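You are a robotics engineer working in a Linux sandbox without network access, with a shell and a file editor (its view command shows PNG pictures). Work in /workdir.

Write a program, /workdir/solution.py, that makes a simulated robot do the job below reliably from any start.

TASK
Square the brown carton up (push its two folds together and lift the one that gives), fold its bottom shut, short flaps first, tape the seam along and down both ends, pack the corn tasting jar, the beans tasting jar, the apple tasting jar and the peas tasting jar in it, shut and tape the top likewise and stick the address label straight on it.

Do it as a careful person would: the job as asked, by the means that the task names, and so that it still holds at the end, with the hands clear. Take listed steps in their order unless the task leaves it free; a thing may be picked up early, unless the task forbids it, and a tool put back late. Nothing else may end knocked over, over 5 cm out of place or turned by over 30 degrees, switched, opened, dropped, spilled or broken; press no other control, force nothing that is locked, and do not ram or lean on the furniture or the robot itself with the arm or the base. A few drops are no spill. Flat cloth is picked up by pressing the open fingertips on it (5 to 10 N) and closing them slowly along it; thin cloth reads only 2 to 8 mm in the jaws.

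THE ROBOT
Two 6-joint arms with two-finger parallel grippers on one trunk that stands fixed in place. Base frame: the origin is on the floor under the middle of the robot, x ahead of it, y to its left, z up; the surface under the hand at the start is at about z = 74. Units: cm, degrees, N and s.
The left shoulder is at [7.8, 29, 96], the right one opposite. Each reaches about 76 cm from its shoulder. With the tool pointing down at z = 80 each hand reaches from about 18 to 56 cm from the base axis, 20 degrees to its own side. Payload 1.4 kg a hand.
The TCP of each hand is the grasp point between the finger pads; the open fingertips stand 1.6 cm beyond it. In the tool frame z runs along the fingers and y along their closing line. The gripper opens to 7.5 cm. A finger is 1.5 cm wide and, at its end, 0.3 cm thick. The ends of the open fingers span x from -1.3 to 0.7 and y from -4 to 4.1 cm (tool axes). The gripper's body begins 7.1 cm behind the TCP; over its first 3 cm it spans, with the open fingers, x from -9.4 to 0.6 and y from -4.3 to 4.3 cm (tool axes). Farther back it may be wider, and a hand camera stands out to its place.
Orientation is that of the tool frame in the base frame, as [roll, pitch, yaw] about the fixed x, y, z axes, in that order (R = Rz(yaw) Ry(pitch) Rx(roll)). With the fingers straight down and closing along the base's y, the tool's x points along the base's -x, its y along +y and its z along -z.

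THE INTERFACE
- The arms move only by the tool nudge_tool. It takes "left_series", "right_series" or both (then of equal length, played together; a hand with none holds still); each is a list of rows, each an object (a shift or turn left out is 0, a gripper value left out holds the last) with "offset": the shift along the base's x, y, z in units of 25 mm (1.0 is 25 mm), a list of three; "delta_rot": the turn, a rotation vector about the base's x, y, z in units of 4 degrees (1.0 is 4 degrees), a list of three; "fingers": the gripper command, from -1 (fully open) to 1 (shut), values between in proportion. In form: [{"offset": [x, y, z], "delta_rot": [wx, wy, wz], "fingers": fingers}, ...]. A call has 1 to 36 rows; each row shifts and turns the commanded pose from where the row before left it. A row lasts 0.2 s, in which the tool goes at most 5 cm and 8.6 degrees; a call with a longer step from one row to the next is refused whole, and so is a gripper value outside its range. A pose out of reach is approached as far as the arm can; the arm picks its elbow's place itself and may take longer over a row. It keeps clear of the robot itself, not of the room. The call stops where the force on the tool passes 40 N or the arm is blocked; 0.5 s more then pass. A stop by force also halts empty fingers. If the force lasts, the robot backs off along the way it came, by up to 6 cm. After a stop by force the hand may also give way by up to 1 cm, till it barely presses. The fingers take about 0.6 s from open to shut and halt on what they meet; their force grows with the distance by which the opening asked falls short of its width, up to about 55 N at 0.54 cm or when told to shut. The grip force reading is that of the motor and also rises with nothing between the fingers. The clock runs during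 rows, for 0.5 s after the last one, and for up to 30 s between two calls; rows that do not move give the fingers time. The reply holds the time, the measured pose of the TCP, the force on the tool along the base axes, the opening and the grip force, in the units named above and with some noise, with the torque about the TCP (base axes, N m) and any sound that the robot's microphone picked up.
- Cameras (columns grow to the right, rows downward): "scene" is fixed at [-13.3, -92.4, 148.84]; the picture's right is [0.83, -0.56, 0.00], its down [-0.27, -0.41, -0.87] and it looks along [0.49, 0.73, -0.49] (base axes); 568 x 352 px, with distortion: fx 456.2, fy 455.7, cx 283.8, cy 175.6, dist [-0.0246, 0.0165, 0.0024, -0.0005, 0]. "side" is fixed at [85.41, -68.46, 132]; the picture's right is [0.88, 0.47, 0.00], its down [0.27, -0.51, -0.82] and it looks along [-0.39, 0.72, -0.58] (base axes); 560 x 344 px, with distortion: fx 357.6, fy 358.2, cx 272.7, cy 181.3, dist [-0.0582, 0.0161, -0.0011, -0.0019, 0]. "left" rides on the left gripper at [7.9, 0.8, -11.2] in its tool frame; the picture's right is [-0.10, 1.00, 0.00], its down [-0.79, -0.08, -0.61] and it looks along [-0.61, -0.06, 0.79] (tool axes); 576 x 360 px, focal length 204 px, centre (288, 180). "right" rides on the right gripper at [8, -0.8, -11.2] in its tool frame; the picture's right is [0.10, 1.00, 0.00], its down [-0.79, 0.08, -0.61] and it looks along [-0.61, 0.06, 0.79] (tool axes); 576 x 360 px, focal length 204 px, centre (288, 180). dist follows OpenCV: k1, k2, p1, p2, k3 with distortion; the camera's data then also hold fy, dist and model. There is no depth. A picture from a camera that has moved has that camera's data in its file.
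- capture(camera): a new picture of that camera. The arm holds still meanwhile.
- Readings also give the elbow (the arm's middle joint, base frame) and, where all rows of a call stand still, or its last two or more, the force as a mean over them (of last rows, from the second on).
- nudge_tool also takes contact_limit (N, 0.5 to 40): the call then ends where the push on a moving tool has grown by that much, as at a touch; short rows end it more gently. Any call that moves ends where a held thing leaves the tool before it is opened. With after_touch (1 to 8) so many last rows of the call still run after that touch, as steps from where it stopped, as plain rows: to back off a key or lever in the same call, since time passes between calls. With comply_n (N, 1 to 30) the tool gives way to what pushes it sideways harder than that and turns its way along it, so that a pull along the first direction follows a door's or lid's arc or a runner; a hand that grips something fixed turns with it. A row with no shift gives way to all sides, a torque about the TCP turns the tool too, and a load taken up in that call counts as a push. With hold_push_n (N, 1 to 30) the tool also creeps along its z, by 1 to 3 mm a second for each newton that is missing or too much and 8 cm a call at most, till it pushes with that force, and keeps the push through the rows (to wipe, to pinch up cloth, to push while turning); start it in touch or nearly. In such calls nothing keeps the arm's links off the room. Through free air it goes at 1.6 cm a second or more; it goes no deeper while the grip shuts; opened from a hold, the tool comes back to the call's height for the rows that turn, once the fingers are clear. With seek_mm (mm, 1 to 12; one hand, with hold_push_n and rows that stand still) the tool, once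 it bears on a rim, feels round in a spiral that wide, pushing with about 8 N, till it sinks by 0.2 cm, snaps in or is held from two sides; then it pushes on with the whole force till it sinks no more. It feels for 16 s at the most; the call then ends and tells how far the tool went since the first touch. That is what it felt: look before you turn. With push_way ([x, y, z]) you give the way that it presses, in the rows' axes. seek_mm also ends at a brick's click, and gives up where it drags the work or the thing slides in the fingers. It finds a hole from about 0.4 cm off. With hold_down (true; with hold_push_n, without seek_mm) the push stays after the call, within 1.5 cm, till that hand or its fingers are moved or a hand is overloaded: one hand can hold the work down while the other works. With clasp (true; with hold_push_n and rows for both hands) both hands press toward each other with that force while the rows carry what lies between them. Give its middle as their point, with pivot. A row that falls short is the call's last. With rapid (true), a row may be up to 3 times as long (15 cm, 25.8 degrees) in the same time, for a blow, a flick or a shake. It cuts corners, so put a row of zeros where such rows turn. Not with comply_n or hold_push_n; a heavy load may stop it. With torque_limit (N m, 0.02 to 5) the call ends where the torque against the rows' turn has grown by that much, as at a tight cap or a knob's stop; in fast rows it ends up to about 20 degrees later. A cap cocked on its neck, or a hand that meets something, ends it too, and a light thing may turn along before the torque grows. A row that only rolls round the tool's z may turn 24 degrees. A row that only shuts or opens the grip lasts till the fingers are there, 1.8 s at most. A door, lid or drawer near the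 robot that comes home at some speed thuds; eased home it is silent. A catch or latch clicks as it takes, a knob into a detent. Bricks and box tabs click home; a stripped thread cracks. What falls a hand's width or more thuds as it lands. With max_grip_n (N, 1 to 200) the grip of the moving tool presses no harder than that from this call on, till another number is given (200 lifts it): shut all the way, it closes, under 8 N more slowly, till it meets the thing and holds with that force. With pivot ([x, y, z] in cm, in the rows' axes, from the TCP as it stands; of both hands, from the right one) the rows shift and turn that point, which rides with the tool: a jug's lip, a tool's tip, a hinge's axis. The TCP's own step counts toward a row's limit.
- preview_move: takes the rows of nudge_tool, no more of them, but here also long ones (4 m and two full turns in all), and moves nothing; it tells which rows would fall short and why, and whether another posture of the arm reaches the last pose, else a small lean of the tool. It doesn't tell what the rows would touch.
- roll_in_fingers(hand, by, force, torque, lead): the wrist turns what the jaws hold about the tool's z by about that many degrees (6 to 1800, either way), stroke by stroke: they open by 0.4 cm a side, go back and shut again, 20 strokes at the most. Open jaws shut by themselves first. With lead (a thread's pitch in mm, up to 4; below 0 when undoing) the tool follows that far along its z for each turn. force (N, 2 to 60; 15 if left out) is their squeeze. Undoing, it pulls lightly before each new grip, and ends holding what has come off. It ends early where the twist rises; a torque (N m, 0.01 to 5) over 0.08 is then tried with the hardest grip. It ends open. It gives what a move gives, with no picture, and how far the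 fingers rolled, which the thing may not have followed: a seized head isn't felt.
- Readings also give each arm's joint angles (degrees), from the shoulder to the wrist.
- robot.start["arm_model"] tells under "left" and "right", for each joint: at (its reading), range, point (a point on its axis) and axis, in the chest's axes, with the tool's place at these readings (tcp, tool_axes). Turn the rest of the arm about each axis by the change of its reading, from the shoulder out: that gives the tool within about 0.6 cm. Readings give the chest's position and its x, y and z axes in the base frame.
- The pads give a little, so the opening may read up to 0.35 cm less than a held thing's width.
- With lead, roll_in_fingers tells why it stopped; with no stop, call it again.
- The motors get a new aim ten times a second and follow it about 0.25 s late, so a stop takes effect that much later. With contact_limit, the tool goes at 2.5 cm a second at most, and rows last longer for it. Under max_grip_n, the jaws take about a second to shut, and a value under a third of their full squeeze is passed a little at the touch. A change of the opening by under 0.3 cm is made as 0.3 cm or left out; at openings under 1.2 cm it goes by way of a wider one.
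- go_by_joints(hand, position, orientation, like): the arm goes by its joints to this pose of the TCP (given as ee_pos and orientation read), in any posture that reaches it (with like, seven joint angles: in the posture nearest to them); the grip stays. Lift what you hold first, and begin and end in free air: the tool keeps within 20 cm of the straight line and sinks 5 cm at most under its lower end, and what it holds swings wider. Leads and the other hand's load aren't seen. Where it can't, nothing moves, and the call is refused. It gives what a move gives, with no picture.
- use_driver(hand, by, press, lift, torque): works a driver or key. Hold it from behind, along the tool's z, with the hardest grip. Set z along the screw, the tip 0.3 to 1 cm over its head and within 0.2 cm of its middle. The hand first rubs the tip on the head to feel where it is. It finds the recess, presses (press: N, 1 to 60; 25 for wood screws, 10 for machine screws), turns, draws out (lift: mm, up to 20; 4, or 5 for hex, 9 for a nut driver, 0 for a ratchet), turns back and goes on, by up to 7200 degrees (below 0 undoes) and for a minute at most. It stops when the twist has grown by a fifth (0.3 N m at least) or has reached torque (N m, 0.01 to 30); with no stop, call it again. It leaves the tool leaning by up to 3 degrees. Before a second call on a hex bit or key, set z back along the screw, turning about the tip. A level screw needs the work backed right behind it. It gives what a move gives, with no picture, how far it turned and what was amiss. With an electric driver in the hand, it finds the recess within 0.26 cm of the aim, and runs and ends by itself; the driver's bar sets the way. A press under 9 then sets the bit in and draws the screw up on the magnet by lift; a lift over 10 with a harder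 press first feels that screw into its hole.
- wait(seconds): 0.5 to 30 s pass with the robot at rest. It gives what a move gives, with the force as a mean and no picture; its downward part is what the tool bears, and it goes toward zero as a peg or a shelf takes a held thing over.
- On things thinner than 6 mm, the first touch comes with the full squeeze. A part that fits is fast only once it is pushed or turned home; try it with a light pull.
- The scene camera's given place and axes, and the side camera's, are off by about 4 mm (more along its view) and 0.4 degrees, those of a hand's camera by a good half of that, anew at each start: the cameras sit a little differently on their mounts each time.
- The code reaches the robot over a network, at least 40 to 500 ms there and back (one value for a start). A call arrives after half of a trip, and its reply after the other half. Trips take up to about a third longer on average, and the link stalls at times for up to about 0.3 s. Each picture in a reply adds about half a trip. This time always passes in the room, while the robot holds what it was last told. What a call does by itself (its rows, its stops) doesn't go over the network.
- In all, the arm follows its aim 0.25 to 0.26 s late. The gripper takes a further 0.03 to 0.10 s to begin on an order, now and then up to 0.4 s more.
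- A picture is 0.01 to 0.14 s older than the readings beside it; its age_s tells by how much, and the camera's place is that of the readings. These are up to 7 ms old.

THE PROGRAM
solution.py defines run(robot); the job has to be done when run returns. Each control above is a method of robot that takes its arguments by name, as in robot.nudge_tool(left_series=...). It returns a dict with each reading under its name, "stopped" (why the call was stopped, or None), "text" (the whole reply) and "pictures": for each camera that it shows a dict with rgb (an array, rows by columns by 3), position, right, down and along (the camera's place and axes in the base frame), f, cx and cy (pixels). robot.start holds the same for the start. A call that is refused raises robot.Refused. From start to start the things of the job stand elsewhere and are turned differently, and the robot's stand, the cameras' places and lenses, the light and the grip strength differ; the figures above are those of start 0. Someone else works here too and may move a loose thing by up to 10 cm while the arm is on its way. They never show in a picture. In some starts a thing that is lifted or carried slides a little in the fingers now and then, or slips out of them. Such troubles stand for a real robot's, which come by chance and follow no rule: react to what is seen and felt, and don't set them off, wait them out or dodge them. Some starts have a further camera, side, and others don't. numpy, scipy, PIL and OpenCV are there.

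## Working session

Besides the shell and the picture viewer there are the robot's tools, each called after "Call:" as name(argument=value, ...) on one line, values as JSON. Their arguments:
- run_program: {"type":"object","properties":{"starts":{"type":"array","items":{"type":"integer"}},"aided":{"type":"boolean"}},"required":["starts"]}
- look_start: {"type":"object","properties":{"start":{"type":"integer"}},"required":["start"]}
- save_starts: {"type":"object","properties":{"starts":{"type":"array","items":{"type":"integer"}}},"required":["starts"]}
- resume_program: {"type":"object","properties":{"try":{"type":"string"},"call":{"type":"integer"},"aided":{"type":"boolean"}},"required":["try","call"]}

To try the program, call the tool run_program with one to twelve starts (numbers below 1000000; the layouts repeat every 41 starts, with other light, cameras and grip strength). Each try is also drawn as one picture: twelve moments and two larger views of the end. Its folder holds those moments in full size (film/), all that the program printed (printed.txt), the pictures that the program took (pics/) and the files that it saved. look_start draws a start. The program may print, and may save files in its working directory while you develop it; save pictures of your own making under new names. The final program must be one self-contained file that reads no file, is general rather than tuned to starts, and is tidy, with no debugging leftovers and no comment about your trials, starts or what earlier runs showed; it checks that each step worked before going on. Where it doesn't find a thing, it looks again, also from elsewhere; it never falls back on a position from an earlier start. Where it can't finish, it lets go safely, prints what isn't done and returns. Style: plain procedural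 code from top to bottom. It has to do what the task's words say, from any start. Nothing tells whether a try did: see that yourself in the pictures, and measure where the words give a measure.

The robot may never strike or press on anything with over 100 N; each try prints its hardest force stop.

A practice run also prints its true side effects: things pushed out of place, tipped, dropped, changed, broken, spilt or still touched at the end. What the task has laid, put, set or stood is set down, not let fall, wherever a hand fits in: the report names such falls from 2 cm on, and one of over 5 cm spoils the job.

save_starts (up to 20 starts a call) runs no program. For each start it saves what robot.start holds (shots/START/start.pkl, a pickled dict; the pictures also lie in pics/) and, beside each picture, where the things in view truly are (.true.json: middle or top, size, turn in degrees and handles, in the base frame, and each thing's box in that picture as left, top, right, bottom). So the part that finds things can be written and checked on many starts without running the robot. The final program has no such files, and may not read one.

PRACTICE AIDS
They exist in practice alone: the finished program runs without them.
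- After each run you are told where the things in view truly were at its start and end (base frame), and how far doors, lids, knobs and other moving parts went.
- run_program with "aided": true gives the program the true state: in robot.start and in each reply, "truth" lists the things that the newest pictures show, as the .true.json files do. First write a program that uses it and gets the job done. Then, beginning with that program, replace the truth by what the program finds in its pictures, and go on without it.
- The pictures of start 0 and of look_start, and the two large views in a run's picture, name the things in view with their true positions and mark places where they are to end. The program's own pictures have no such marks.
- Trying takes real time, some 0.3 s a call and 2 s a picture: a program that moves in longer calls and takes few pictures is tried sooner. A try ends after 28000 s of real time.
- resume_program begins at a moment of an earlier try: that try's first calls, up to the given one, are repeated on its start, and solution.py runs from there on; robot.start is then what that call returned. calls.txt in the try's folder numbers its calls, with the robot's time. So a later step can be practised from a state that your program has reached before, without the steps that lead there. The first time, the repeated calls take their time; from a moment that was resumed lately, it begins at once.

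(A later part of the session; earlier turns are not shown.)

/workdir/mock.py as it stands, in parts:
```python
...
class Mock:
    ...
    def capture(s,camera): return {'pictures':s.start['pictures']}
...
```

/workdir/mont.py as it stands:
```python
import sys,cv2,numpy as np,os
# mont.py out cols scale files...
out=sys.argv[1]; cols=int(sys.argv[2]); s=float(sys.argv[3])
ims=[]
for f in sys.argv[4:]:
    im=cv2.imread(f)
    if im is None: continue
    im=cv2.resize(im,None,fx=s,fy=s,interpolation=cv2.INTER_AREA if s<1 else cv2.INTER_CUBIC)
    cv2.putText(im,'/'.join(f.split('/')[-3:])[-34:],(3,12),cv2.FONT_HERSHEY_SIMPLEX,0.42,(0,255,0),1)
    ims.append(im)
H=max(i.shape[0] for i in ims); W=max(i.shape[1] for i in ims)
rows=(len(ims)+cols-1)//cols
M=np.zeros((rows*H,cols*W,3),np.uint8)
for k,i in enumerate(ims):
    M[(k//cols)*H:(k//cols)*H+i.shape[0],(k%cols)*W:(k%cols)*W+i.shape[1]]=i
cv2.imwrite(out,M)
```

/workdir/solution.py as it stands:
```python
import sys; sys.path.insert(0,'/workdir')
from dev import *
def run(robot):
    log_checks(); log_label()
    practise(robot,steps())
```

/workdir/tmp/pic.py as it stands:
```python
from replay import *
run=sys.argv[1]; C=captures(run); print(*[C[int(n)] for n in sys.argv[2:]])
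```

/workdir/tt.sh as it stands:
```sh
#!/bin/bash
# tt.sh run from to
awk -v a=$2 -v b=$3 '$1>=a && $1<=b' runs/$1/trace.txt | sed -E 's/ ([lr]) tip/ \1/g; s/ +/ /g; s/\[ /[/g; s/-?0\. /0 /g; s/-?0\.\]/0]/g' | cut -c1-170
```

```bash
cd /workdir && cat src/p4_find.py
```

```text
# ---------------------------------------------------------------- finding the things

# Joint angles from which the hands' cameras cover the table with the wrists turned every way.
SURVEY = {
    'left': [(5, 5, 100, 80, 80, 35), (45, 50, 55, 60, 100, 80), (75, -5, 120, 10, 120, 90),
             (60, 5, 130, 60, 125, -50), (40, 15, 130, -25, 95, -70), (5, 0, 120, 10, 55, -90),
             (70, 50, 45, 55, 110, -95), (65, 50, 50, 70, 130, -90), (45, 40, 70, 70, 120, -90),
             (25, 30, 90, 82, 95, -50)],
    'right': [(-25, 0, 125, 50, 55, -50), (-15, 20, 70, 70, 90, -85), (15, 25, 115, 65, 130, -55),
              (35, 35, 75, 80, 130, -80), (60, 0, 95, 80, 115, -105), (60, 30, 110, -20, 125, -95),
              (40, 25, 120, -40, 125, 100), (40, 45, 70, 45, 55, 105), (45, 35, 85, 75, 70, 100),
              (-15, 15, 105, 70, 65, 95)]}
GRAIN = 0.4     # of the grids on which things are searched for


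def plan_view(views, middle, reach):
    """A grid on the level round the middle, and the median tone that the views show there, less the table's."""
    axes = [np.arange(-r, r, GRAIN) for r in np.broadcast_to(reach, 2)]
    grid = middle + np.stack(np.meshgrid(*axes, 0, indexing='ij'), -1)[:, :, 0]
    layers = []
    for view in views:
        pixels, ahead = project(view, grid), depth(view, grid)
        seen = (ahead > 3) & (sample(view['clear'], pixels) > 990) & (unit(view['at'] - grid)[..., 2] > 0.4)
        layers.append(np.where(seen[..., None], sample(view['tone'], pixels) - LINK['wood'][view['camera']], 99))
    layers = np.sort(layers, axis=0)
    count = (layers < 99).sum(0, keepdims=True)
    median = sum(np.take_along_axis(layers, k // 2, 0)[0] for k in (np.maximum(count - 1, 0), count)) / 2
    return grid, np.where(count[0] > 0, median, 0)


def learn_wood(views):
    """Notes the tone that the table has in each camera."""
    LINK['wood'] = {camera: np.zeros(3) for camera in FAULT}
    for camera in LINK['cameras']:
        tone = plan_view([v for v in views if v['camera'] == camera], np.array([50, -10, TABLE]), (18, 50))[1]
        tone = tone[tone.any(-1)]
        redness = np.argsort(tone[:, 1])
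        LINK['wood'][camera] = np.median(tone[redness[len(tone) // 2:]], axis=0)


def within(u, v, half_u, half_v):
    return (np.abs(u) < half_u) & (np.abs(v) < half_v)


def carton_shape(shear, flaps):
    """The carton about its middle, its long side along x; the flaps' folds are given for +z, then for -z."""
    a, b = 9.5 * X, 6.75 * heading(shear)
    corners, edges, faces = [a - b, a + b, b - a, -a - b, a - b], [], []
    for k, (p, q) in enumerate(zip(corners, corners[1:])):
        along, half, count = unit(q - p), HINGE[k % 2], 5 + 2 * (k % 2)
        out = np.cross(along, Z)
        faces.append([p + 0.175 * out - half * Z, q - p, 2 * half * Z])
        edges += [pieces([c + 0.35 * out - half * Z, c + 0.35 * out + half * Z], 3) for c in (p, q)]
        for up, fold in ((Z, flaps[k] * DEG), (-Z, flaps[k + 4] * DEG)):
            reach, skin = FLAP * (np.cos(fold) * up - np.sin(fold) * out), 0.175 * (np.cos(fold) * out + np.sin(fold) * up)
            ends = np.array([p + 0.15 * along, q - 0.15 * along]) + 0.175 * out + half * up
            rim = np.array([ends[0], ends[0] + reach, ends[1] + reach, ends[1]])
            faces.append([ends[0], ends[1] - ends[0], reach])
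            edges += [pieces(rim + skin, [3, count, 3]), pieces(rim - skin, [3, count, 3]), pieces(ends + skin, count)]
    return np.concatenate(edges), np.array(faces)


Kind = namedtuple('Kind', 'height sign pattern reach yaws shape boxes')
KINDS = {
    'flat carton': Kind(
        75.0, lambda light, red, yellow: np.interp(red, [-0.6, -0.4, -0.17, -0.05], [0, 1, 1, -0.5]) * (light > -0.4),
        lambda u, v: (within(u, v, 16.4, 11.2), within(u, v, 18.4, 13.2)), 23, range(-160, 20, 4),
        placed(carton_shape(2, np.zeros(8)), 74.585 * Z, spin(X, 90)), [((0, 0, 74.6), (16.5, 11.4, 0.6))]),
    'board': Kind(
        74.8, lambda light, red, yellow: np.clip(-red, 0.4, 0.9) * (light > -0.6),
        lambda u, v: (within(u, v, 9, 8.5), within(u, v, 11, 10.5)), 16, range(0, 180, 5),
        block((0, 0, 74.4), (9, 8.5, 0.4)), [((0, 0, 74.4), (9, 8.5, 0.4))]),
    'jar': Kind(
        81.0, lambda light, red, yellow: 0.5 * np.clip(light, -0.2, 1) - yellow,
        lambda u, v: (np.hypot(u, v) < 1.8, np.abs(np.hypot(u, v) - 2.5) < 0.4), 4, [0],
        joined([ring(81 * Z, 1.75), ring(81 * Z, 2.15), ring(80.8 * Z, 2.5)]), [((0, 0, 77.5), (2.5, 2.5, 3.5))]),
    'label': Kind(
        81.5, lambda light, red, yellow: light,
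        lambda u, v: (within(u, v, 5, 3), within(u - 3, v, 5.5, 5.8)), 11, range(-60, 61, 5),
        joined([block((0, 0, 81.5), (5, 3, 0.01)), block((3.55, 0, 77.6), (5.5, 6, 3.6))]),
        [((3.3, 0, 77.7), (5.9, 6, 3.75))]),
    'gun': Kind(
        78.8, lambda light, red, yellow: np.clip(red - yellow, 0.3, 1.3),
        lambda u, v: ((np.hypot(u - 3.9, v - 1) < 3.5) | within(u + 9, v + 1.9, 5.5, 1),
                      (np.hypot(u - 3.9, v - 1) < 6.5) | within(u + 9, v + 1.9, 8, 4)), 19, range(-112, 113, 4),
        joined([ring((3.7, 0.9, 79.2), 3.82), ring((3.7, 0.9, 79.2), 5.53), block((-8.8, -1.85, 76.3), (6.45, 1, 2))]),
        [((3.9, 1, 76.9), (5.3, 5.3, 2.9)), ((11, -3, 76.9), (4.4, 3.3, 2.9)), ((-8, -1.9, 76), (7.4, 1.3, 2.2))]),
    'corner': Kind(
        TABLE, lambda light, red, yellow: np.clip(red, -0.6, 0),
        lambda u, v: (within(u - 20, v + 2, 20, 2) | within(u - 2, v + 30, 2, 30),
                      within(u - 18, v, 22, 4) | within(u, v + 28, 4, 32)), 61, range(-14, 15, 2),
        (pieces([(40, 0, TABLE), (0, 0, TABLE), (0, -100, TABLE)], [8, 25]), np.zeros((0, 3, 3))), []),
}


def footing(place):
    """Where a jar's shape begins: lower if it stands off the board."""
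    return level(place, -0.8 * ('board' in SOLID and distance(level(place, 74.4), SOLID['board']) > 0))


def shape_at(kind, place):
    return placed(KINDS[kind].shape, footing(place) if kind == 'jar' else level(place, 0), spin(Z, place[2]))


def search(views, kind, middle, reach, taken=()):
    """Roughly where (x, y, yaw) near the middle the sign of this kind of thing stands out most in its pattern."""
    height, sign, pattern, size, yaws = KINDS[kind][:5]
    grid, tone = plan_view(views, level(middle, height), np.add(reach, size))
    values, rim = sign(*np.moveaxis(tone, -1, 0)).astype(np.float32), int(size / GRAIN)
    cells = grid[:2 * rim + 1, :2 * rim + 1] - grid[rim, rim]
    places = grid[rim:-rim, rim:-rim, :2].reshape(-1, 2)
    barred = sum(norm(places - place[:2]) < 4 for place in taken)
    found = []
    for yaw in yaws:
        inside, around = pattern(cells @ heading(yaw), cells @ heading(yaw + 90))
        around = around & ~inside
        weights = (inside / inside.sum() - around / around.sum()).astype(np.float32)
        match = cv2.matchTemplate(values, weights, cv2.TM_CCORR).ravel() - 9 * barred
        found.append((match.max(), *places[match.argmax()], yaw))
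    return np.array(max(found)[1:])


def settle(views, kind, place):
    """Exactly where it lies, and how well its edges agree."""
    spread = [0.6, 0.6, 0 if kind == 'jar' else 3]
    turns = {'flat carton': (0, 180), 'gun': (-9, 0, 9)}.get(kind, (0,))
    place, score = max((fit(views, lambda x: shape_at(kind, x), place + turn * Z, spread, (1, 0.3)) for turn in turns),
                       key=lambda result: result[1])
    points = shape_at(kind, place)[0].mean(1)
    framed = np.any([(sample(v['clear'], project(v, points)) > 0) & (depth(v, points) > 3) for v in views], axis=0)
    return place, score * min(1, framed.mean() / 0.75) ** 2


def locate(views, kind, middle, reach, taken=(), tries=3):
    """The best fitting of the likeliest few places, and its score."""
    taken, found = list(taken), []
    for _ in range(tries):
        taken.append(search(views, kind, middle, reach, taken))
        found.append(settle(views, kind, taken[-1]))
        if found[-1][1] > 0.36:
            break
    return max(found, key=lambda result: result[1])


def calibrate(views, matches, things):
    """Refines the faults by the edges of things (kind, place) whose sizes and heights are known."""
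    def middles(x):
        return np.concatenate([shape_at(kind, place)[0].mean(1) for (kind, _), place in zip(things, x.reshape(-1, 3))])

    def misfit(x):
        points = middles(x)
        off = [(dot(project(v, points[seen]), normal) - found) / v['focus'][0] / DEG for v, seen, normal, found in marks]
        return np.concatenate([mismatch(views, matches)] + off)

    x = np.concatenate([place for _, place in things])
    for span, tolerances in ((8, (0.8, 0.5, 0.3, 0.3)), (4, (0.3, 0.2, 0.15, 0.15)), (3, (0.15, 0.12, 0.12, 0.12))):
        shape = joined([shape_at(kind, place) for (kind, _), place in zip(things, x.reshape(-1, 3))])
        marks, offsets = [], np.arange(-span, span + 1)
        for view in views:
            seen, normal, strength = profiles(view, shape, span)
            peak = offsets[np.argmax(strength * np.exp(-(offsets / span) ** 2), axis=1)]
            strength = strength * (np.abs(offsets - peak[:, None]) < 2) + 1e-9
            found = dot(project(view, shape[0][seen].mean(1)), normal) + strength @ offsets / strength.sum(1)
            sharp = strength.max(1) > 0.2
            marks.append((view, seen[sharp], normal[sharp], found[sharp]))
        x = adjust(views, misfit, tolerances, x, [1, 1, 3] * len(things))
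    return x.reshape(-1, 3)


def placard_box(views, matches):
    """The leaning placard at the back of the table, from the spots on it that two pictures show."""
    at, (a, b) = sight_lines(views, matches)
    across = np.cross(b, np.cross(a, b))
    spots = at[0] + a * (dot(at[1] - at[0], across) / (dot(a, across) + 1e-9))[:, None] - TABLE * Z
    sure = (np.abs(mismatch(views, matches)) < 0.15) & (norm(across) > 0.15)
    spots = spots[sure & (np.abs(spots - [80, -20, 17]) < [32, 45, 11]).all(1)]
    need(len(spots) > 10, 'the back of the table is not seen')
    found = []
    for yaw in range(-45, 46):
        local = spots @ spin(Z, yaw) @ spin(Y, 31)
        close = np.exp(-((local[:, :1] - local[:, 0]) / 0.6) ** 2)
        found.append((close.sum(1).max(), yaw, local[close[close.sum(1).argmax()] > 0.2]))
    _, yaw, local = max(found)
    axes, (low, high) = spin(Z, yaw) @ spin(Y, 31), np.percentile(local[:, 1], [2, 98])
    plane = np.median(local[:, 0])
    middle = [plane + 3, (low + high) / 2, plane * np.tan(31 * DEG) + 15]
    return box(axes @ middle + TABLE * Z, [3, max(22.5, 41 - (high - low) / 2), 16], axes)


def survey():
    SOLID['table'] = [box([60, 0, TABLE - 10], [60, 120, 10])]
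    SOLID['wall'] = [box([50, 48, 100], [80, 10, 60])]
    SOLID['unknown'] = [box([60, 0, 78], [60, 120, 5]), box([80, 0, 90], [22, 120, 18])]
    views = []
    park('right')
    for hand in HANDS:
        for q in SURVEY[hand]:
            travel(hand, way_at(hand, np.array(q, float), WIDE))
            views.append(look(hand))
        park(hand)
    del SOLID['unknown']
    return views + fixed_views()


def kind_of(name):
    return 'jar' if name in JARS else name


def note(name, place):
    axes = spin(Z, place[2])
    PLACE[name] = np.array(place, float)
    SOLID[name] = [box(level(place, 0) + axes @ middle, half, axes) for middle, half in KINDS[kind_of(name)].boxes]


def name_jars(views, places):
    """The places in the order of JARS: peas are greenest, beans reddest, and corn is yellower than apple."""
    tones = [plan_view(views, level(place, TABLE + 2.5), 1.4)[1].mean((0, 1)) for place in places]
    peas, *rest, beans = sorted(range(4), key=lambda k: tones[k][1])
    apple, corn = sorted(rest, key=lambda k: tones[k][2])
    return [places[k] for k in (corn, beans, apple, peas)]


def find_things(views):
    matches = match_features(views)
    adjust(views, lambda _: mismatch(views, matches), (3, 3, 2, 1.5, 1, 0.7, 0.5, 0.35, 0.25, 0.2) + (0.15,) * 5)
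    learn_wood(views)
    things = []
    for kind, middle, reach in (('corner', (23, 54), 20), ('flat carton', (43, -18), 24), ('label', (54, 12), 22),
                                ('gun', (45, -48), 19), ('board', (37, 16), (16, 22))):
        place, score = locate(views, kind, middle, reach)
        need(score > 0.25 or kind in ('corner', 'board'), 'the %s is not found' % kind)
        things.append((kind, place))
    board, jars = things[-1][1], []
    for _ in JARS:
        place, score = locate(views, 'jar', board, 15, jars, tries=6)
        need(score > 0.2, 'a jar is not found')
        jars.append(place)
    corner, *places = calibrate(views, matches, things + [('jar', place) for place in name_jars(views, jars)])
    for name, place in zip(('flat carton', 'label', 'gun', 'board') + JARS, places):
        note(name, place)
    PLACE['corner'], axes = corner, spin(Z, corner[2])
    SOLID['wall'] = [box(level(corner, 100) + 9 * axes[:, 1], [100, 10, 60], axes)]
    SOLID['placard'] = [placard_box(views, matches)]


def on_table(points):
    """How far the points lie behind the table's front edge."""
    return (points - level(PLACE['corner'], 0)) @ heading(PLACE['corner'][2])


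def glance(hand, target, far=28, turn=0):
    """A picture of the target from the hand's camera, from a place so far off and turned round it."""
    ahead, now = bearing(target - SHOULDER[hand]) + turn, AIM[hand]

    def plan(side, slope, roll):
        R = tool(ahead + side, 72 - slope, roll)
        return [way(target - R @ ([7.9, 0, -11.2] + far * spin(Y, -22) @ Z), R, now.gap if hand in HELD else WIDE)]

    def cost(side, slope, roll):
        return (abs(side) + abs(slope - 55) + abs(roll) / 2) / 100

    best, _ = choose(hand, plan, product((-40, -20, 0, 20, 40), (30, 42, 55, 68), (-40, 0, 40)), solids(), cost,
                     enough=3, other=[AIM[OTHER[hand]]])
    travel(hand, plan(*best)[0])
    return look(hand)


def look_again(name, hand):
    """Finds a thing anew, first from where the hand is, and returns how far it has moved."""
    kind, before = kind_of(name), PLACE[name]
    taken = [PLACE[jar] for jar in JARS if jar != name and jar in PLACE and kind == 'jar']
    views = [look(hand)] + (fixed_views() if kind == 'flat carton' else [])
    for turn in (0, 35, -35, None):
        place, score = settle(views, kind, before)
        if score < 0.36:
            place, score = locate(views, kind, before, 13, taken)
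        if score > (0.34 if turn == 0 else 0.28):
            note(name, place)
            return norm((place - before) * [1, 1, 0.2])
        need(turn is not None, 'the %s is lost from sight' % kind)
        views = [glance(hand, level(before, KINDS[kind].height), 32, turn)] + (fixed_views() if turn == 0 else views)


def approach(hand, plan, moved):
    """Goes to the first waypoint of the plan till a look from there shows its thing unmoved; returns the plan."""
    for _ in range(4):
        travel(hand, plan()[0])
        if moved(hand) < 1.5:
            ways = plan()
            travel(hand, ways[0])
            return ways
    need(False, 'a thing does not stay where it is')


# How the carton may stand: its tilt, the height of its middle and the fold of the flaps at its other end.
STANCES = {'lying': (spin(X, 90), 81.1, 0), 'on legs': (np.eye(3), 85.35, 0),
           'on end': (spin(Y, -90), 83.85, 90), 'upright': (np.eye(3), 78.7, 90)}


def carton_frame(state=None, stance=None):
    """The carton's middle and axes; x runs along its long side, z out of the end that is being worked on."""
    state, stance = CARTON['state'] if state is None else state, stance or CARTON['stance']
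    tilt, height, _ = STANCES[stance]
    sunk = 6.75 * (1 - np.sin(state[3] * DEG)) * (stance == 'lying')
    return level(state, height - sunk), spin(Z, state[2]) @ tilt


def carton_model(state):
    """Once the carton is taped, the tape's edges show instead of the seam."""
    edges, faces = carton_shape(state[3], np.r_[state[4:], [STANCES[CARTON['stance']][2]] * 4])
    if CARTON['taped']:
        seam = np.flatnonzero(np.abs(edges[..., 1]).max(1) < 0.6)
        edges[seam, :, 1] = np.where(seam < len(edges) // 2, 2.4, -2.4)[:, None]
    return placed((edges, faces), *carton_frame(state))


def carton_boxes(state):
    return [box(corner + (a + b) / 2, [norm(a) / 2, norm(b) / 2, 0.2], unit(np.array([a, b, np.cross(a, b)])).T)
            for corner, a, b in carton_model(np.asarray(state, float))[1]]


def note_carton(state, stance=None):
    if stance:
        CARTON.update(stance=stance, taped=False)
    CARTON['state'] = np.array(state, float)
    SOLID['carton'] = carton_boxes(CARTON['state'])


def likeliest_fold(views, state, flap):
    """The flap's angle in the state, unless its rim lies clearly better on the pictures' edges at another."""
    def shape(angle):
        return carton_model(np.where(np.arange(8) == 4 + flap, angle, state))

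    def worth(angle):
        edges, faces = shape(angle)
        seen, _, strength = map(np.concatenate, zip(*[profiles(view, (edges[rim], faces), 1) for view in views]))
        return (lever[rim][seen] @ strength.max(1) + 1.6) / (lever[rim][seen].sum() + 8)

    lever = norm(shape(0)[0].mean(1) - shape(60)[0].mean(1)) / FLAP
    rim, fold = lever > 0.3, state[4 + flap]
    to_beat = max(0.26, *[worth(fold + change) for change in range(-6, 7, 2)]) + 0.1
    return max([(to_beat, fold)] + [(worth(angle), angle) for angle in range(-50, 81, 2) if to_beat < 0.55])[1]


def fit_carton(views, guess, spread, yaws):
    """The carton's state and its score; if the guess fits badly, it is also tried shifted and turned by these yaws."""
    state, score = fit(views, carton_model, guess, spread)
    if score < 0.38:
        starts = [guess + np.r_[r * heading(a) + yaw * Z, np.zeros(5)]
                  for r, step in ((0, 360), (4.5, 60), (9, 36)) for a in range(0, 360, step) for yaw in yaws]
        rough = [fit(views, carton_model, start, np.r_[2, 2, 10, 3, spread[4:]], (1, 0.3)) for start in starts]
        other = fit(views, carton_model, max(rough, key=lambda result: result[1])[0], spread)
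        state, score = other if other[1] > score + 0.03 else (state, score)
    folds = [likeliest_fold(views, state, flap) if guess[4 + flap] < 76 else state[4 + flap] for flap in range(4)]
    if (folds != state[4:]).any():
        other = fit(views, carton_model, np.r_[state[:4], folds], np.minimum(spread, 4))
        state, score = other if other[1] > score else (state, score)
    return state, score


def see_carton(hand, loose=1.0, folds=6, views=None):
    """Measures the carton, which may be loose cm and its folds so many degrees off; returns how far it has moved.

    If the views leave doubt, the hand, unless that is None, looks again from elsewhere.
    """
    before = CARTON['state']
    spread = np.r_[loose, loose, 4 * loose, 2 + 2 * loose, np.broadcast_to(folds, 4) * (not CARTON['taped'])]
    views = views or [glance(hand, carton_frame()[0])] + fixed_views()
    for turn, yaws in ((20, [0]), (-40, [0, -28, 28]), (50, [0, -28, 28, -60, 60]), (None, [0, -15, 15, -45, 45, 90])):
        state, score = fit_carton(views, before, spread, yaws)
        if score > (0.37 if hand and turn == 20 else 0.33 if hand else 0.26):
            note_carton(state)
            return norm(state[:2] - before[:2]) + abs(state[2] - before[2]) / 6
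        need(hand and turn, 'the carton is not as it should be')
        views = [glance(hand, carton_frame()[0], 32, turn)] + fixed_views() + views[:1]


def see_from_here(hand, folds=6):
    return see_carton(hand, 0.7, folds, [look(camera) for camera in HANDS] + fixed_views())


def connect(robot):
    LINK.update(robot=robot, now=robot.start, cameras=list(robot.start['pictures']))
    for hand in HANDS:
        take_as_aim(hand)
```

```bash
cd /workdir && ./py mont.py tmp/a.png 2 1.1 $(./py tmp/pic.py 129_start83 521 522 523 524) && ./tt.sh 129_start83 96 108; grep -n "see" runs/129_start8[25]/log.txt runs/129_start92/log.txt | grep -v 'stops so' | awk -F'true d' '{print $2}' | awk '{print $1,$2}' | python3 -c "
import sys,numpy as np
a=np.array([[float(x) for x in l.split()] for l in sys.stdin if l.strip()]); print(len(a),np.percentile(np.hypot(*a.T),[50,90,99]))"
```

```text
96 lift_carton r[33.3 -24. 89.9] d[0 0.2 0 ] F[0 -1 -1] T[0.1 0 0 ] w2.2
97 set_jaws r[33.6 -23.9 90.9] d[0.3 0.4 0.8] F[0 0 1] T[0.1 -0.3 0.1] w0.3
98 lift_carton r[43.3 -16.3 98.3] d[-0.1 0.1 0.1] F[-2 0 -2] T[0 0 0] w0.3
100 travel r[38.7 -16. 96.9] d[0 -0.1 0 ] F[-2 -1 -2] T[0 0 0] w0.3
101 lift_carton r[38.9 -15.6 94.5] d[0.1 0.3 0.4] F[-3 -1 6] T[0.7 0.5 0.3] w0.3
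102 lift_carton r[39. -15.6 94.1] d[0.2 0.3 0.7] F[-2 -4 12] T[1.1 0.7 0.5] w0.3
104 set_jaws r[38.9 -15.7 93.8] d[0.1 0.2 0.3] F[0 -1 10] T[0.7 0.6 0.2] w4.0
104 set_jaws r[38.9 -15.7 93.8] d[0.1 0.2 0.3] F[0 -1 10] T[0.7 0.6 0.2] w4.0
105 lift_carton r[36. -14.4 97.1] d[-0.2 0.1 -0.3] F[0 -2 -2] T[0 0 0] w4.0
106 travel r[33.4 -12.2 95.6] d[0 0 -0.1] F[-1 -1 -2] T[0 0 0] w7.5
139 [0.31622777 1.00498756 1.07233787]
```

View /workdir/tmp/a.png

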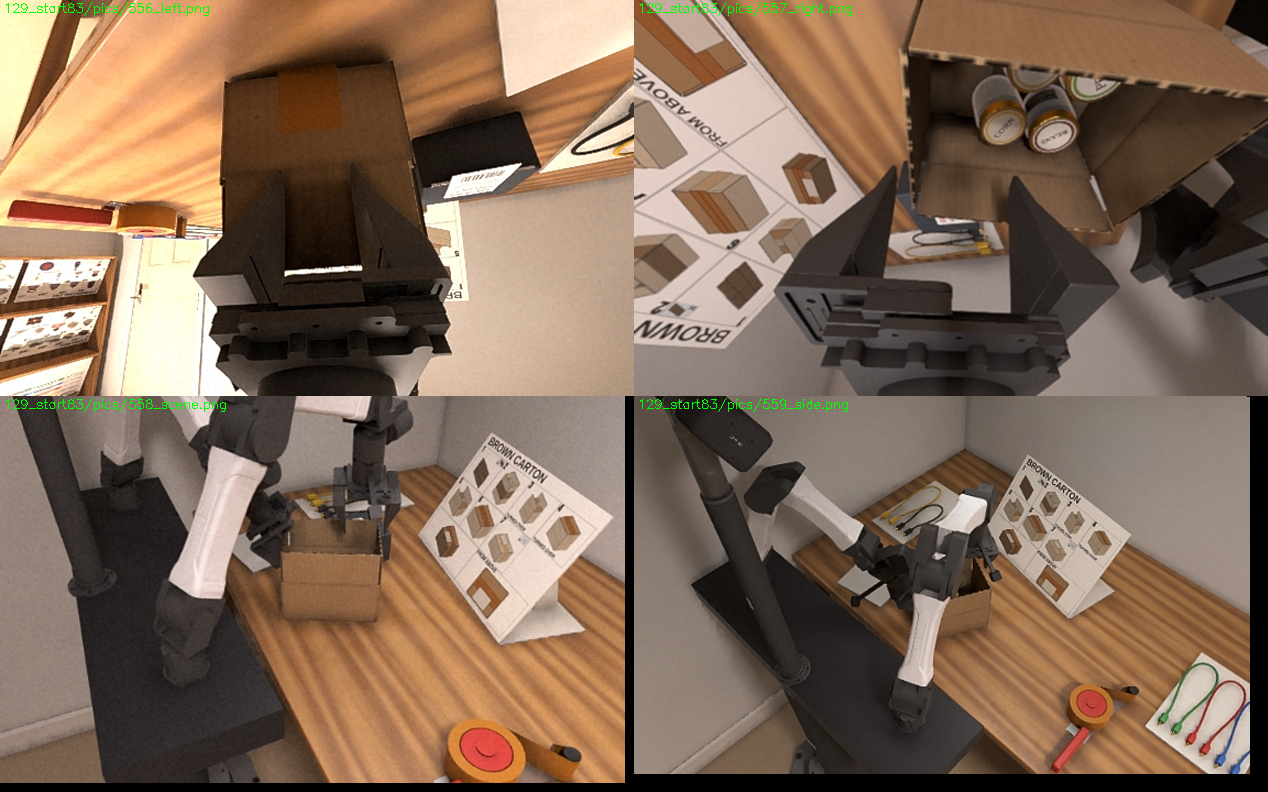

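```bash
cd /workdir && cat src/p5_square.py
```

```text
# ---------------------------------------------------------------- squaring the carton and standing it up

def outline(place, half_x, half_y):
    """Points round a rectangle on the table."""
    corners = np.array([(1, 1, 0), (-1, 1, 0), (-1, -1, 0), (1, -1, 0), (1, 1, 0)]) * [half_x, half_y, 0]
    return level(place, TABLE + 0.5) + pieces(corners, 10)[:, 0] @ spin(Z, place[2]).T


def others():
    return solids('table', 'flat carton', 'carton')


PUSHER = {'left': (0.2, -0.3, 1.6), 'right': (0.2, -2, 1.6)}      # the fingertips that push on the folds


def squaring_way(hand, place, angle, force, tilt, lean, height=0.3):
    """The hand at its fold of the flat carton, pushing so hard, while the short walls stand at this angle.

    Once the walls are nearly upright, the right hand's other finger presses on the top, and that holds the carton.
    """
    ex, s = heading(place[2]), SIDE[hand]
    diagonal = (19 + 13.5 * np.cos(angle * DEG)) * ex + 13.5 * np.sin(angle * DEG) * Z
    crease = level(place, TABLE + 0.35) - np.interp(angle, [58, 88], [16.25, 12.25]) * ex
    lean = np.interp(angle, [65, 94], [lean, {'left': 35, 'right': 10}[hand]])
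    if hand == 'left':
        gap, crease = 0, crease + (height + np.interp(angle, [40, 50, 60], [-0.35, 0.4, 1.2])) * Z
        push, at = force * dot(unit(diagonal), ex) * ex - np.interp(angle, [40, 50], [4, 0]) * Z, crease
    else:
        gap, crease = 4, crease + diagonal + np.interp(angle, [30, 70, 94], [height - 0.82, 0, -0.3]) * Z
        on_top = np.interp(angle, [84, 94], [0, 1])
        press = np.interp(angle, [98, 108, 120, 135], [15, 10, 6, 5]) * Z + np.interp(angle, [96, 110], [5, 2]) * ex
        push, at = (on_top - 1) * force * unit(diagonal) - on_top * press, crease - 4 * on_top * ex
    R = spin(ex, tilt) @ tool(place[2] + 90 + 90 * s, lean, -90 * s)
    return way(crease + 0.02 * level(push, 0) - R @ PUSHER[hand], R, gap, push, at)


def squaring_plan(place):
    """How each hand is to be held for squaring the carton at this place, and the room that this leaves."""
    grips, least = {}, 9
    for hand, angles, leans in (('left', [9, 65, 95], (33, 27)), ('right', [9, 50, 70, 95, 136], (25,))):
        def plan(*grip):
            at = squaring_way(hand, place, 2, 0, *grip)
            return ([shifted(at, (0.6 + up / 5) * SIDE[hand] * heading(place[2]) + up * Z) for up in (8, 5, 0)]
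                    + [squaring_way(hand, place, angle, 22 if angle < 20 else 6, *grip) for angle in angles])

        grips[hand], spare = choose(hand, plan, product((-24, -12, 0, 12, 24), leans), others(),
                                    lambda tilt, lean: abs(tilt) / 40 - lean / 40)
        least = min(least, spare)
    return grips, min(least, standing_plan(np.r_[place - 4.5 * heading(place[2]), 90], 'lying')[1])


SAG = 10        # by so much the carton hangs back from the flap that it is lifted by


def standing_ways(state, stance, tilt, facing, half_turn, pitch, nearer):
    """The right hand's way to the uppermost flap, on till the carton hangs from it, down at the work place, and off."""
    if stance == 'lying':
        turn, hinge, deep, after = 0, 6.93 * heading(state[3]) + HINGE[1] * Z, 16, 'on legs'
    else:
        turn, hinge, deep, after = -90, 9.68 * Y + HINGE[0] * Z, 8.9, 'upright'
    origin, axes = carton_frame(state, stance)
    axes, place = axes @ spin(Z, turn), standing_place(after)

    def grip(origin, axes, bend=0, gap=0):
        return way(origin + axes @ (hinge + 3 * Z), axes @ spin(X, -bend) @ spin(Y, tilt) * [facing, -facing, -1], gap)

    at = grip(origin, axes, pitch, WIDE)
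    ways = [shifted(at, -7.5 * at.R[:, 2]), shifted(at, 0.6 * Z), shifted(at, 2.8 * Z - 1.5 * axes[:, 2], 1.2 + pitch / 35)]
    for raised in np.linspace(pitch - SAG, 70, 4):
        height = TABLE + 3 + (deep - hinge[2]) * np.sin(raised * DEG) + hinge[1] * np.cos(raised * DEG)
        ways.append(grip(level(origin + (place - origin) * nearer * raised / 70, height), axes @ spin(X, -raised), SAG))
    down = grip(level(place, STANCES[after][1]), spin(Z, place[2] + turn + half_turn))
    return ways + [shifted(down, 5.5 * Z), down, shifted(down, 6 * Z - 3 * heading(place[2]), 4)]


def standing_plan(state, stance):
    options = product((-24, -12, 0, 12, 24), (1, -1), (0, 180), (20, 35), (0.4, 1))
    grip, spare = choose('right', lambda *grip: standing_ways(state, stance, *grip), options, others(),
                         lambda tilt, facing, half_turn, pitch, nearer: (abs(tilt) + pitch) / 60)
    return standing_ways(state, stance, *grip), spare


def squaring_place(gain):
    """The nearest place with room to square the carton; it is worth moving only for this gain in room."""
    now = PLACE['flat carton']
    places = np.array([now] + list(product(range(30, 48, 2), range(-32, -3, 2), range(-125, -44, 10))))
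    best = -99, now
    for place in places[np.argsort(norm((places - now) * [1, 1, 0.25]))]:
        swept = distance(np.array([outline(p, 17.2, 11.4) for p in np.linspace(now, place, 9)]), others()).min(1)
        spare = min(swept.min() + max(0, 1 - swept[0]), on_table(outline(place, 16.5, 4.5)).min() + 2)
        if spare > best[0]:
            spare = min(spare + 0.3, squaring_plan(place)[1]) + gain * (place == now).all()
            best = max(best, (spare, place), key=lambda result: result[0])
        if best[0] > 1.2:
            break
    return best[1]


def sliding_ways(goal):
    """For each hand, its way to draw the flat carton to the goal with the fingertips pressed on it."""
    now, ways = PLACE['flat carton'], {}
    for hand, spots in (('left', (-14, -9)), ('right', (4, 9, 13))):
        def plan(along, across, twist, lean, roll):
            tips = [level(place, TABLE + 0.9) + spin(Z, place[2]) @ [along, across, 0] for place in np.linspace(now, goal, 5)]
            R = tool(bearing(tips[2] - SHOULDER[hand]) + twist, lean, roll)
            drawn = [way(tip - 1.6 * R[:, 2], R, 0, -7 * Z + 2.3 * unit(tip - last)) for last, tip in zip(tips[:1] + tips, tips)]
            return [shifted(drawn[0], up * Z) for up in (6, 0.7)] + drawn + [shifted(drawn[-1], up * Z) for up in (0.7, 6)]

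        options = product(spots, (-8, -3, 2), (-25, 0, 25), (0, 20, 40, 55), (-50, 0, 50))
        grip, _ = choose(hand, plan, options, others(), other=ways.get('left'),
                         cost=lambda along, across, twist, lean, roll: (abs(across) - abs(along)) / 30 + (lean + abs(roll)) / 200)
        ways[hand] = plan(*grip)
    return ways


def slide_flat(goal):
    ways = sliding_ways(goal)
    for hand in HANDS:
        park(hand)
    for hand in HANDS:
        travel(hand, ways[hand][0])
    if look_again('flat carton', 'right') < 1.5:
        travel('right', ways['right'][0])
        for part, step in ((slice(1, 2), 2), (slice(2, -1), 0.8), (slice(-1, None), 2)):
            move({hand: ways[hand][part] for hand in HANDS}, step=step)
        note('flat carton', goal)
        look_again('flat carton', 'right')


def raise_walls(place, grips, height):
    """Pushes the folds together and lifts the right one; False, with the hands off again, if it does not give.

    It only gives to a push along the line between its creases, so both fingertips first feel for the table.
    """
    def both(angles, forces):
        move({hand: [squaring_way(hand, place, *push, *grips[hand], wanted[hand]) for push in zip(angles, forces)]
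              for hand in HANDS}, step=0.7, turn=2.5)
        return norm(fingertip('right') - fingertip('left'))

    def fingertip(hand):
        return here(hand).p + here(hand).R @ PUSHER[hand]

    def hands_at(heights, push=0):
        move({hand: [way(w.p + heights[hand] * Z, w.R, w.gap, -push * Z)] for hand, w in beside.items()}, step=0.3)
        return {hand: np.clip(fingertip(hand)[2] - TABLE, -0.9, 1.6) for hand in HANDS}

    ex = heading(place[2])
    beside = {hand: shifted(squaring_way(hand, place, 2, 0, *grips[hand], 0), off * ex)
              for hand, off in (('left', -0.6), ('right', 0.8))}
    move({hand: [shifted(w, 1.3 * Z)] for hand, w in beside.items()}, step=1.5)
    table = hands_at(hands_at({'left': 0, 'right': 0}, 5), 2.5)
    wanted = {'left': table['left'] - 0.3, 'right': table['right'] + height}
    wanted['right'] += 0.7 * (wanted['right'] - hands_at(wanted)['right'])
    hands_at(wanted)
    go('right', shifted(AIM['right'], -1.6 * ex), step=0.4)
    place = place + dot(fingertip('left') - level(place, 0) + 16.25 * ex, ex) * ex
    span = both([2, 2], [8, 9])
    if (abs(span - 32.5) > 1.6 or abs(both([9, 9], [22, 22]) - span) > 1.6
            or abs(both([16, 28, 40], [22, 14, 8]) - span + 1.9) > 1.3):
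        both([2], [1])
        move({hand: [shifted(AIM[hand], 1.5 * Z), shifted(w, 6 * Z)] for hand, w in beside.items()}, step=1.5)
        return False
    both(range(43, 96, 4), [6] * 14)
    note_carton(np.r_[place - 2.8 * ex, 91, np.zeros(4)], 'lying')
    PLACE['flat carton'] = place
    del SOLID['flat carton']
    return True


def overbend(place, grip):
    """Bends the corners well past square and holds them there, since they spring back."""
    ex = heading(place[2])
    go('left', shifted(here('left'), -1.2 * ex + 0.3 * Z), step=0.4)
    go('left', shifted(AIM['left'], -ex + 8 * Z), step=2)
    park('left')
    bent = [squaring_way('right', place, angle, 0, *grip) for angle in range(97, 137, 3)]
    go('right', *bent, step=0.8, turn=2.5)
    pause(15)
    eased = [way(w.p, w.R, w.gap, -7 * Z) for w in bent[::-1]]
    go('right', *eased, shifted(bent[0], 2 * ex + 0.5 * Z), shifted(bent[0], 4 * ex + 5 * Z), step=0.8, turn=2.5)
    note_carton(np.r_[place - 4.5 * ex, 90, np.zeros(4)])


def square_up():
    PLACE['work'] = work_place()
    heights = [0.6, 0.45, 0.75, 0.6, 0.3, 0.9]
    for gain in [0.5] + [1.2] * 11:
        goal = squaring_place(gain)
        if (goal != PLACE['flat carton']).any():
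            slide_flat(goal)
            continue
        grips, _ = squaring_plan(goal)
        ready = {hand: shifted(squaring_way(hand, goal, 2, 0, *grips[hand]), 1.6 * SIDE[hand] * heading(goal[2]) + 5 * Z)
                 for hand in ('right', 'left')}
        for hand in ready:
            travel(hand, ready[hand])
        if look_again('flat carton', 'right') < 0.7:
            travel('right', ready['right'])
            if raise_walls(PLACE['flat carton'], grips, heights.pop(0)):
                overbend(PLACE['flat carton'], grips['right'])
                see_carton('right', loose=2.5, folds=3)
                need(CARTON['state'][3] > 70, 'the carton does not stay square')
                return
            need(heights, 'the carton does not open')
    need(False, 'there is no room to square the carton')


def polar(place):
    """How far and which way the place lies from the right shoulder, and how it is turned against that way."""
    out = level(place - SHOULDER['right'], 0)
    return np.array([norm(out), bearing(out), place[2] - bearing(out)])


def clear_place(radius, first, turn, spots=()):
    """A place for the carton on an arc round the right shoulder, as near the first bearing as there is room.

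    At the spots, which are given in the carton's axes, a tool or a finger needs room too.
    """
    def worth(place):
        rooms = [distance(level(place, 0) + spin(Z, place[2]) @ spot, others()) - 4 for spot in spots]
        return min(0, distance(outline(place, 9.9, 8.1), others()).min() - 1.5, *rooms) + 0.06 * place[2]

    return max((level(SHOULDER['right'] + radius * heading(a), a + turn) for a in np.arange(first, 0, -0.5)), key=worth)


def work_place():
    """Where the flaps are folded, as (x, y, yaw): within the right hand's reach, and as near the left as can be."""
    for azimuth in range(30, 0, -1):
        place = level(SHOULDER['right'] + 41 * heading(azimuth), -30)
        if distance(outline(place, 9.9, 7.1), others()).min() > 3:
            break
    return place + max(0, 1 - on_table(outline(place, 9.9, 7.1)).min()) * X


def standing_place(stance):
    return PLACE['work'] if stance == 'on legs' else clear_place(42, 19, -13.5)


def lift_carton(stance):
    """Takes the carton by its uppermost flap and sets it down at its place with that end up."""
    for _ in range(3):
        ways = approach('right', lambda: standing_plan(CARTON['state'], CARTON['stance'])[0], see_from_here)
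        go('right', ways[1], step=1.5)
        set_jaws('right', ways[2].gap)
        go('right', ways[2], step=1)
        if set_jaws('right', 0, 6, max_grip_n=25) > 0.12:
            break
        go('right', ways[1], ways[0])
    else:
        need(False, 'the carton\'s flap is not gripped')
    (above, down, clear), state = ways[-3:], np.r_[standing_place(stance), CARTON['state'][3], np.zeros(4)]
    origin, axes = carton_frame(state, stance)
    balls = level(origin, TABLE) + np.array(list(product(range(-8, 9, 4), np.linspace(-5.4, 5.4, 4), (1.5, 8)))) @ axes.T
    hold('right', down, 0.7, origin, balls - np.outer(norm((balls - down.p) * [1, 1, 0]), np.tan(SAG * DEG) * Z), 2.5)
    go('right', *ways[3:-3], step=1.2, turn=5)
    travel('right', above, without=['carton'], step=2, turn=5)
    for up in (2.7, 2, 1.3, 0.6):
        go('right', shifted(down, up * Z), step=0.6)
        if here('right').p[2] - AIM['right'].p[2] > 0.45:
            break
    del HELD['right']
    note_carton(state, stance)
    set_jaws('right', 4, max_grip_n=200)
    go('right', clear, step=1.5)


def find_fallen_carton(stance):
    """It may have fallen back, or on into this stance."""
    goal, before = standing_place(stance), (CARTON['state'], CARTON['stance'])
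    fell = dropped(goal[2])
    set_jaws('right', 3, max_grip_n=200)
    go('right', shifted(AIM['right'], -6 * AIM['right'].R[:, 2]), step=1.5)
    SOLID['carton'] = [box(level(fell, TABLE), (15, 15, 22))]
    views, found = [glance('right', level(fell, 82), 36)] + fixed_views(), []
    for guess in (before, (np.r_[level(fell, goal[2] + wrap(fell[2] - goal[2], 180)), 90, np.zeros(4)], stance)):
        note_carton(*guess)
        found.append(fit_carton(views, guess[0], np.array([2, 2, 8, 4, 6, 6, 6, 6]), [0, -28, 28]) + guess[1:])
    note_carton(*max(found, key=lambda result: result[1])[::2])


def stand_up(stance):
    for _ in range(3):
        try:
            lift_carton(stance)
        except Slip:
            find_fallen_carton(stance)
        see_carton('right', loose=2, folds=8)
        if CARTON['stance'] == stance:
            return draw_carton(standing_place(stance))
    need(False, 'the carton keeps slipping')


def draw_carton(goal, slack=1):
    """Draws the open carton to the goal (x, y, yaw) by its right flap, unless it is there."""
    def plan():
        def ways(lean):
            now, fold = CARTON['state'][:3], CARTON['state'][4 + RIGHT]
            spot, out, _ = flap_spot(RIGHT, fold, 3)
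            offset, R = spot - 0.2 * out - level(now, 0), spin(heading(now[2]), -fold) @ tool(now[2], lean)
            drawn = [way(level(place, 0) + spin(Z, place[2] - now[2]) @ offset, spin(Z, place[2] - now[2]) @ R, 0)
                     for place in np.linspace(now, goal, 5)]
            before, after = (shifted(w, 7 * spin(heading(yaw), -fold) @ Z, 4) for w, yaw in ((drawn[0], now[2]), (drawn[-1], goal[2])))
            return [before, shifted(drawn[0], gap=4)] + drawn + [after]

        return ways(*choose('right', ways, product(range(0, 46, 5)), others(), lambda lean: lean / 30)[0])

    for _ in range(4):
        if (np.abs(CARTON['state'][:3] - goal) < slack * np.array([2, 2, 5])).all():
            return
        before, at, *drawn, after = approach('right', plan, see_from_here)
        go('right', at, step=1.5)
        gripped = set_jaws('right', 0, 6, max_grip_n=40) > 0.12
        if gripped:
            go('right', *drawn, step=0.7, turn=3)
            note_carton(np.r_[goal, CARTON['state'][3:]])
        set_jaws('right', 4, max_grip_n=200)
        go('right', after if gripped else before, step=1.5)
        see_carton('right', 1.2)
    need(False, 'the carton does not go where it is drawn')
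```

```bash
cd /workdir && ls runs/129_start83 | head -30; sed -n 100,105p runs/129_start83/calls.txt | cut -c1-300; grep -v 'stops so far' runs/129_start83/log.txt | sed -n '/== squared/,/== stood/p'; cat tmp/t11.py; for r in 129_start82 129_start85 129_start92; do grep lift_carton runs/$r/trace.txt | head -9 | tail -6; done
```

```text
calls.txt
film
film.png
log.txt
looks.pkl
pics
printed.txt
solution.py
state_apple.pkl
state_beans.pkl
state_corn.pkl
state_failed.pkl
state_folded.pkl
state_found.pkl
state_peas.pkl
state_short.pkl
state_squared.pkl
state_stood.pkl
state_taped.pkl
state_tipped.pkl
state_turned.pkl
trace.txt
100 188.0 s nudge_tool
101 189.7 s nudge_tool
102 190.7 s nudge_tool
103 191.7 s nudge_tool
104 192.7 s nudge_tool
105 194.2 s nudge_tool
== squared n87 t157
see 0.45 n92 t161 est 38.2 -24.0 y-77 s91 -1 -2 3 3 | true d1.0 -0.4 0.0 r0 0 0 s92 0 0 0 0
  STOP 103 stopped in row 2 (right hand): the force on the tool passed its limit at 40 N (t
see 0.42 n109 t201 est 43.8 -9.3 y-36 s79 7 1 2 -5 | true d1.0 -0.3 0.1 r0 0 0 s79 0 0 0 -7
see 0.43 n114 t203 est 43.8 -9.3 y-38 s80 8 -3 1 -5 | true d1.1 -0.2 0.1 r0 0 2 s79 0 0 0 -7
see 0.48 n124 t217 est 41.6 -9.6 y-31 s81 2 -1 2 -4 | true d0.9 -0.3 0.1 r0 0 1 s80 0 0 0 -6
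== stood n125 t219
from mock import *
blind(); L=verbose(); job.seam_is_taped=lambda:True; job.fit=lambda *a:(0,1); job.see_label=lambda v,m,y,*a:(level(m,y),1)
job.fit_carton=lambda v,g,*a:(g,1)
def bad(): return [l[:50] for l in dict.fromkeys(L) if l[0]=='!' and 'r sp2' not in l or l[0]!='!' and float(re.split('[):]',l)[-1])<0.1]
def quiet(name):
    f=getattr(job,name)
    def g(*a):
        n=len(L); r=f(*a); del L[n:]; return r
    setattr(job,name,g)
for n in ('squaring_place','tipping_plan','label_grips'): quiet(n)
upto=int(sys.argv[1])
for s in map(int,sys.argv[2:]):
    scene(s); o=[]; t=time.time()
    for n,f in steps()[1:upto]:
        L.clear(); LINK['robot'].stop=1.9 if 'taped' in n else 5.1 if n in JARS else .3
        e=attempt(f)
        if bad() or e: o+=[n.upper(),*bad(),e]
        if e: break
    print(s,'%ds'%(time.time()-t),*o,flush=True)
106 lift_carton r tip[48.3 -8.8 98.2] d[-0.2  0.   0.1] F[-2 -2 -2] T[ 0. -0.  0.] w0.3
108 lift_carton r tip[ 41.4 -15.7  94.2] d[0.  0.  0.2] F[2 0 2] T[-0. -0. -0.] w0.3
109 lift_carton r tip[ 41.5 -15.8  93.4] d[ 0.1 -0.1  0.1] F[2 1 1] T[-0.1 -0.1 -0. ] w0.3
110 lift_carton r tip[ 41.6 -15.8  92.8] d[0.2 0.  0.1] F[-1  1  1] T[ 0.  -0.1 -0. ] w0.3
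111 lift_carton r tip[ 41.3 -15.7  92.7] d[-0.1  0.   0.7] F[-1  0 13] T[-0.  -0.2 -0.1] w0.3
113 lift_carton r tip[ 38.7 -14.2  97.3] d[-0.1  0.1 -0.1] F[-1  0 -1] T[ 0. -0.  0.] w4.0
100 lift_carton r tip[ 40.4 -19.2  94.1] d[-0.  -0.  -0.1] F[1 0 0] T[-0.  0.  0.] w0.3
101 lift_carton r tip[ 40.7 -19.   93.7] d[0.2 0.1 0.2] F[-1  0  0] T[ 0. -0. -0.] w0.3
102 lift_carton r tip[ 40.9 -19.1  93. ] d[0.4 0.  0.2] F[0 1 2] T[-0. -0.  0.] w0.3
103 lift_carton r tip[ 40.8 -19.2  92.4] d[ 0.3 -0.1  0.4] F[0 1 4] T[ 0.  0. -0.] w0.3
105 lift_carton r tip[ 37.9 -17.6  97.5] d[0.1 0.1 0. ] F[1 0 0] T[ 0. -0.  0.] w4.0
282 lift_carton r tip[25.8 -9.1 93.3] d[0.2 0.1 0.1] F[ 0 -2 -1] T[-0. -0. -0.] w7.5
100 lift_carton r tip[ 38.6 -15.8  94.2] d[-0.   0.1  0.1] F[ 1 -1 -1] T[-0.  0. -0.] w0.3
101 lift_carton r tip[ 38.5 -15.8  93.5] d[-0.1  0.   0.1] F[1 1 0] T[-0.1  0.   0. ] w0.3
102 lift_carton r tip[ 38.6 -15.8  92.8] d[-0.1  0.   0.2] F[0 0 0] T[-0.  0.  0.] w0.3
103 lift_carton r tip[ 38.5 -15.8  92.2] d[-0.1 -0.   0.2] F[2 0 5] T[ 0.1  0.3 -0. ] w0.3
105 lift_carton r tip[ 36.  -14.3  97.4] d[-0.  0.  0.] F[ 0 -1  0] T[0. 0. 0.] w4.0
300 lift_carton r tip[ 25.8 -10.4  93.5] d[0.1 0.1 0.3] F[0 1 0] T[0. 0. 0.] w7.5
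```

```bash
cd /workdir && cat > tmp/sol_peek.py <<'E'
def run(robot):
    print({k:v for k,v in robot.start.items() if 'joint' in k})
    for c in ('scene','side','left','right'):
        try: robot.capture(camera=c)
        except Exception as e: pass
E
cp tmp/sol_peek.py solution.py
```

```text
(no output)
```

Call:
resume_program(try="129_start83", call=102, aided=true)

```text
start 83: the program ran to its end; ended at 192 s after 4 calls; force stops 0; side effects: gift back bottom is still touched; gift right bottom is still touched; picture: runs/130_start83/film.png
truly, at the start (base frame, cm): brown carton middle [35.4, -27.9, 74.2], turned -58.0 degrees; corn tasting jar middle [39.8, 20.5, 77.9], turned -171.0 degrees; brown carton inside top [32.1, -30.0, 81.1], turned -58.0 degrees; beans tasting jar middle [30.9, 19.0, 77.9], turned -171.0 degrees; apple tasting jar middle [41.2, 12.0, 77.9], turned -171.0 degrees; peas tasting jar middle [32.3, 10.5, 77.9], turned -171.0 degrees; address label middle [52.2, 4.5, 81.5], turned -99.0 degrees; tasting jar board middle [36.0, 15.5, 74.4], turned -171.0 degrees; brown carton left wall middle [34.0, -25.6, 74.8], turned to 2.0 degrees (shut 90.0, open 0.0); brown carton left top flap middle [40.4, -21.5, 74.8], turned to 0.0 degrees (shut 90.0, open 0.0); brown carton front top flap middle [42.2, -23.6, 74.2], turned to 0.0 degrees (shut 90.0, open 0.0); brown carton left bottom flap middle [27.5, -29.7, 74.8], turned to 0.0 degrees (shut 90.0, open 0.0); brown carton front bottom flap middle [28.7, -32.2, 74.2], turned to 0.0 degrees (shut 90.0, open 0.0); label feeder middle [55.5, 4.0, 77.7], turned -99.0 degrees; brown carton back wall middle [42.7, -39.3, 75.0], turned to 178.0 degrees (shut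 90.0, open 0.0); brown carton back top flap middle [49.4, -35.0, 75.0], turned to 0.0 degrees (shut 90.0, open 0.0)
truly, at the end (base frame, cm): brown carton middle [48.5, -5.8, 85.4], turned 148.0 degrees; corn tasting jar middle [39.8, 20.5, 77.9], turned -171.0 degrees; brown carton inside top [44.8, -11.4, 89.7], turned 148.0 degrees; beans tasting jar middle [30.9, 19.0, 77.9], turned -171.0 degrees; apple tasting jar middle [41.2, 12.0, 77.9], turned -171.0 degrees; peas tasting jar middle [32.3, 10.5, 77.9], turned -171.0 degrees; address label middle [52.2, 4.5, 81.5], turned -99.0 degrees; brown carton back bottom flap middle [38.7, -15.6, 94.0], turned to -6.3 degrees (shut 90.0, open 0.0); brown carton back wall middle [39.0, -15.8, 86.0], turned to 102.3 degrees (shut 90.0, open 0.0); brown carton right bottom flap middle [35.5, -5.2, 92.9], turned to 0.1 degrees (shut 90.0, open 0.0); brown carton left bottom flap middle [51.9, -15.4, 93.7], turned to -0.0 degrees (shut 90.0, open 0.0); brown carton front bottom flap middle [48.4, -5.2, 93.4], turned to 0.1 degrees (shut 90.0, open 0.0); brown carton right wall middle [35.5, -5.7, 85.3], turned to 77.7 degrees (shut 90.0, open 0.0); brown carton left wall middle [51.9, -15.9, 86.1], turned to 77.7 degrees (shut 90.0, open 0.0); brown carton back top flap middle [39.0, -16.4, 78.1], turned to 0.0 degrees (shut 90.0, open 0.0); brown carton right top flap middle [35.5, -6.3, 77.7], turned to 0.0 degrees (shut 90.0, open 0.0)
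truly, parts that move: brown carton left wall turns from 90 (shut) to 0 (open) degrees: 2 at the start, 2 to 135 on the way, 77.7 at the end; brown carton left top flap turns from 90 (shut) to 0 (open) degrees: 0 at the start, -0.9 to 0 on the way, -0.9 at the end; brown carton front top flap turns from 90 (shut) to 0 (open) degrees: 0 at the start, 0 to 17.6 on the way, 17.6 at the end; brown carton left bottom flap turns from 90 (shut) to 0 (open) degrees: 0 at the start, 0 to 0 on the way, -0 at the end; brown carton front bottom flap turns from 90 (shut) to 0 (open) degrees: 0 at the start, 0 to 0.1 on the way, 0.1 at the end; brown carton back wall turns from 90 (shut) to 0 (open) degrees: 178 at the start, 45 to 178 on the way, 102.3 at the end; brown carton back top flap turns from 90 (shut) to 0 (open) degrees: 0 at the start, 0 to 0 on the way, 0 at the end; brown carton back bottom flap turns from 90 (shut) to 0 (open) degrees: 0 at the start, -22.9 to 0 on the way, -6.3 at the end
{'left_joint angles': [5.9, -11.5, 0.0, 115.2, 55.0, 88.4, 4.4], 'right_joint angles': [41.8, 4.9, 0.0, 112.6, 50.7, 115.3, -109.2], "right joints allow a turn about the tool's z of": [240.0, 0.0]}
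```

```bash
cd /workdir && ./py mont.py tmp/a.png 2 1.1 $(ls runs/130_start83/pics/*.png | tail -4)
```

```text
(no output)
```

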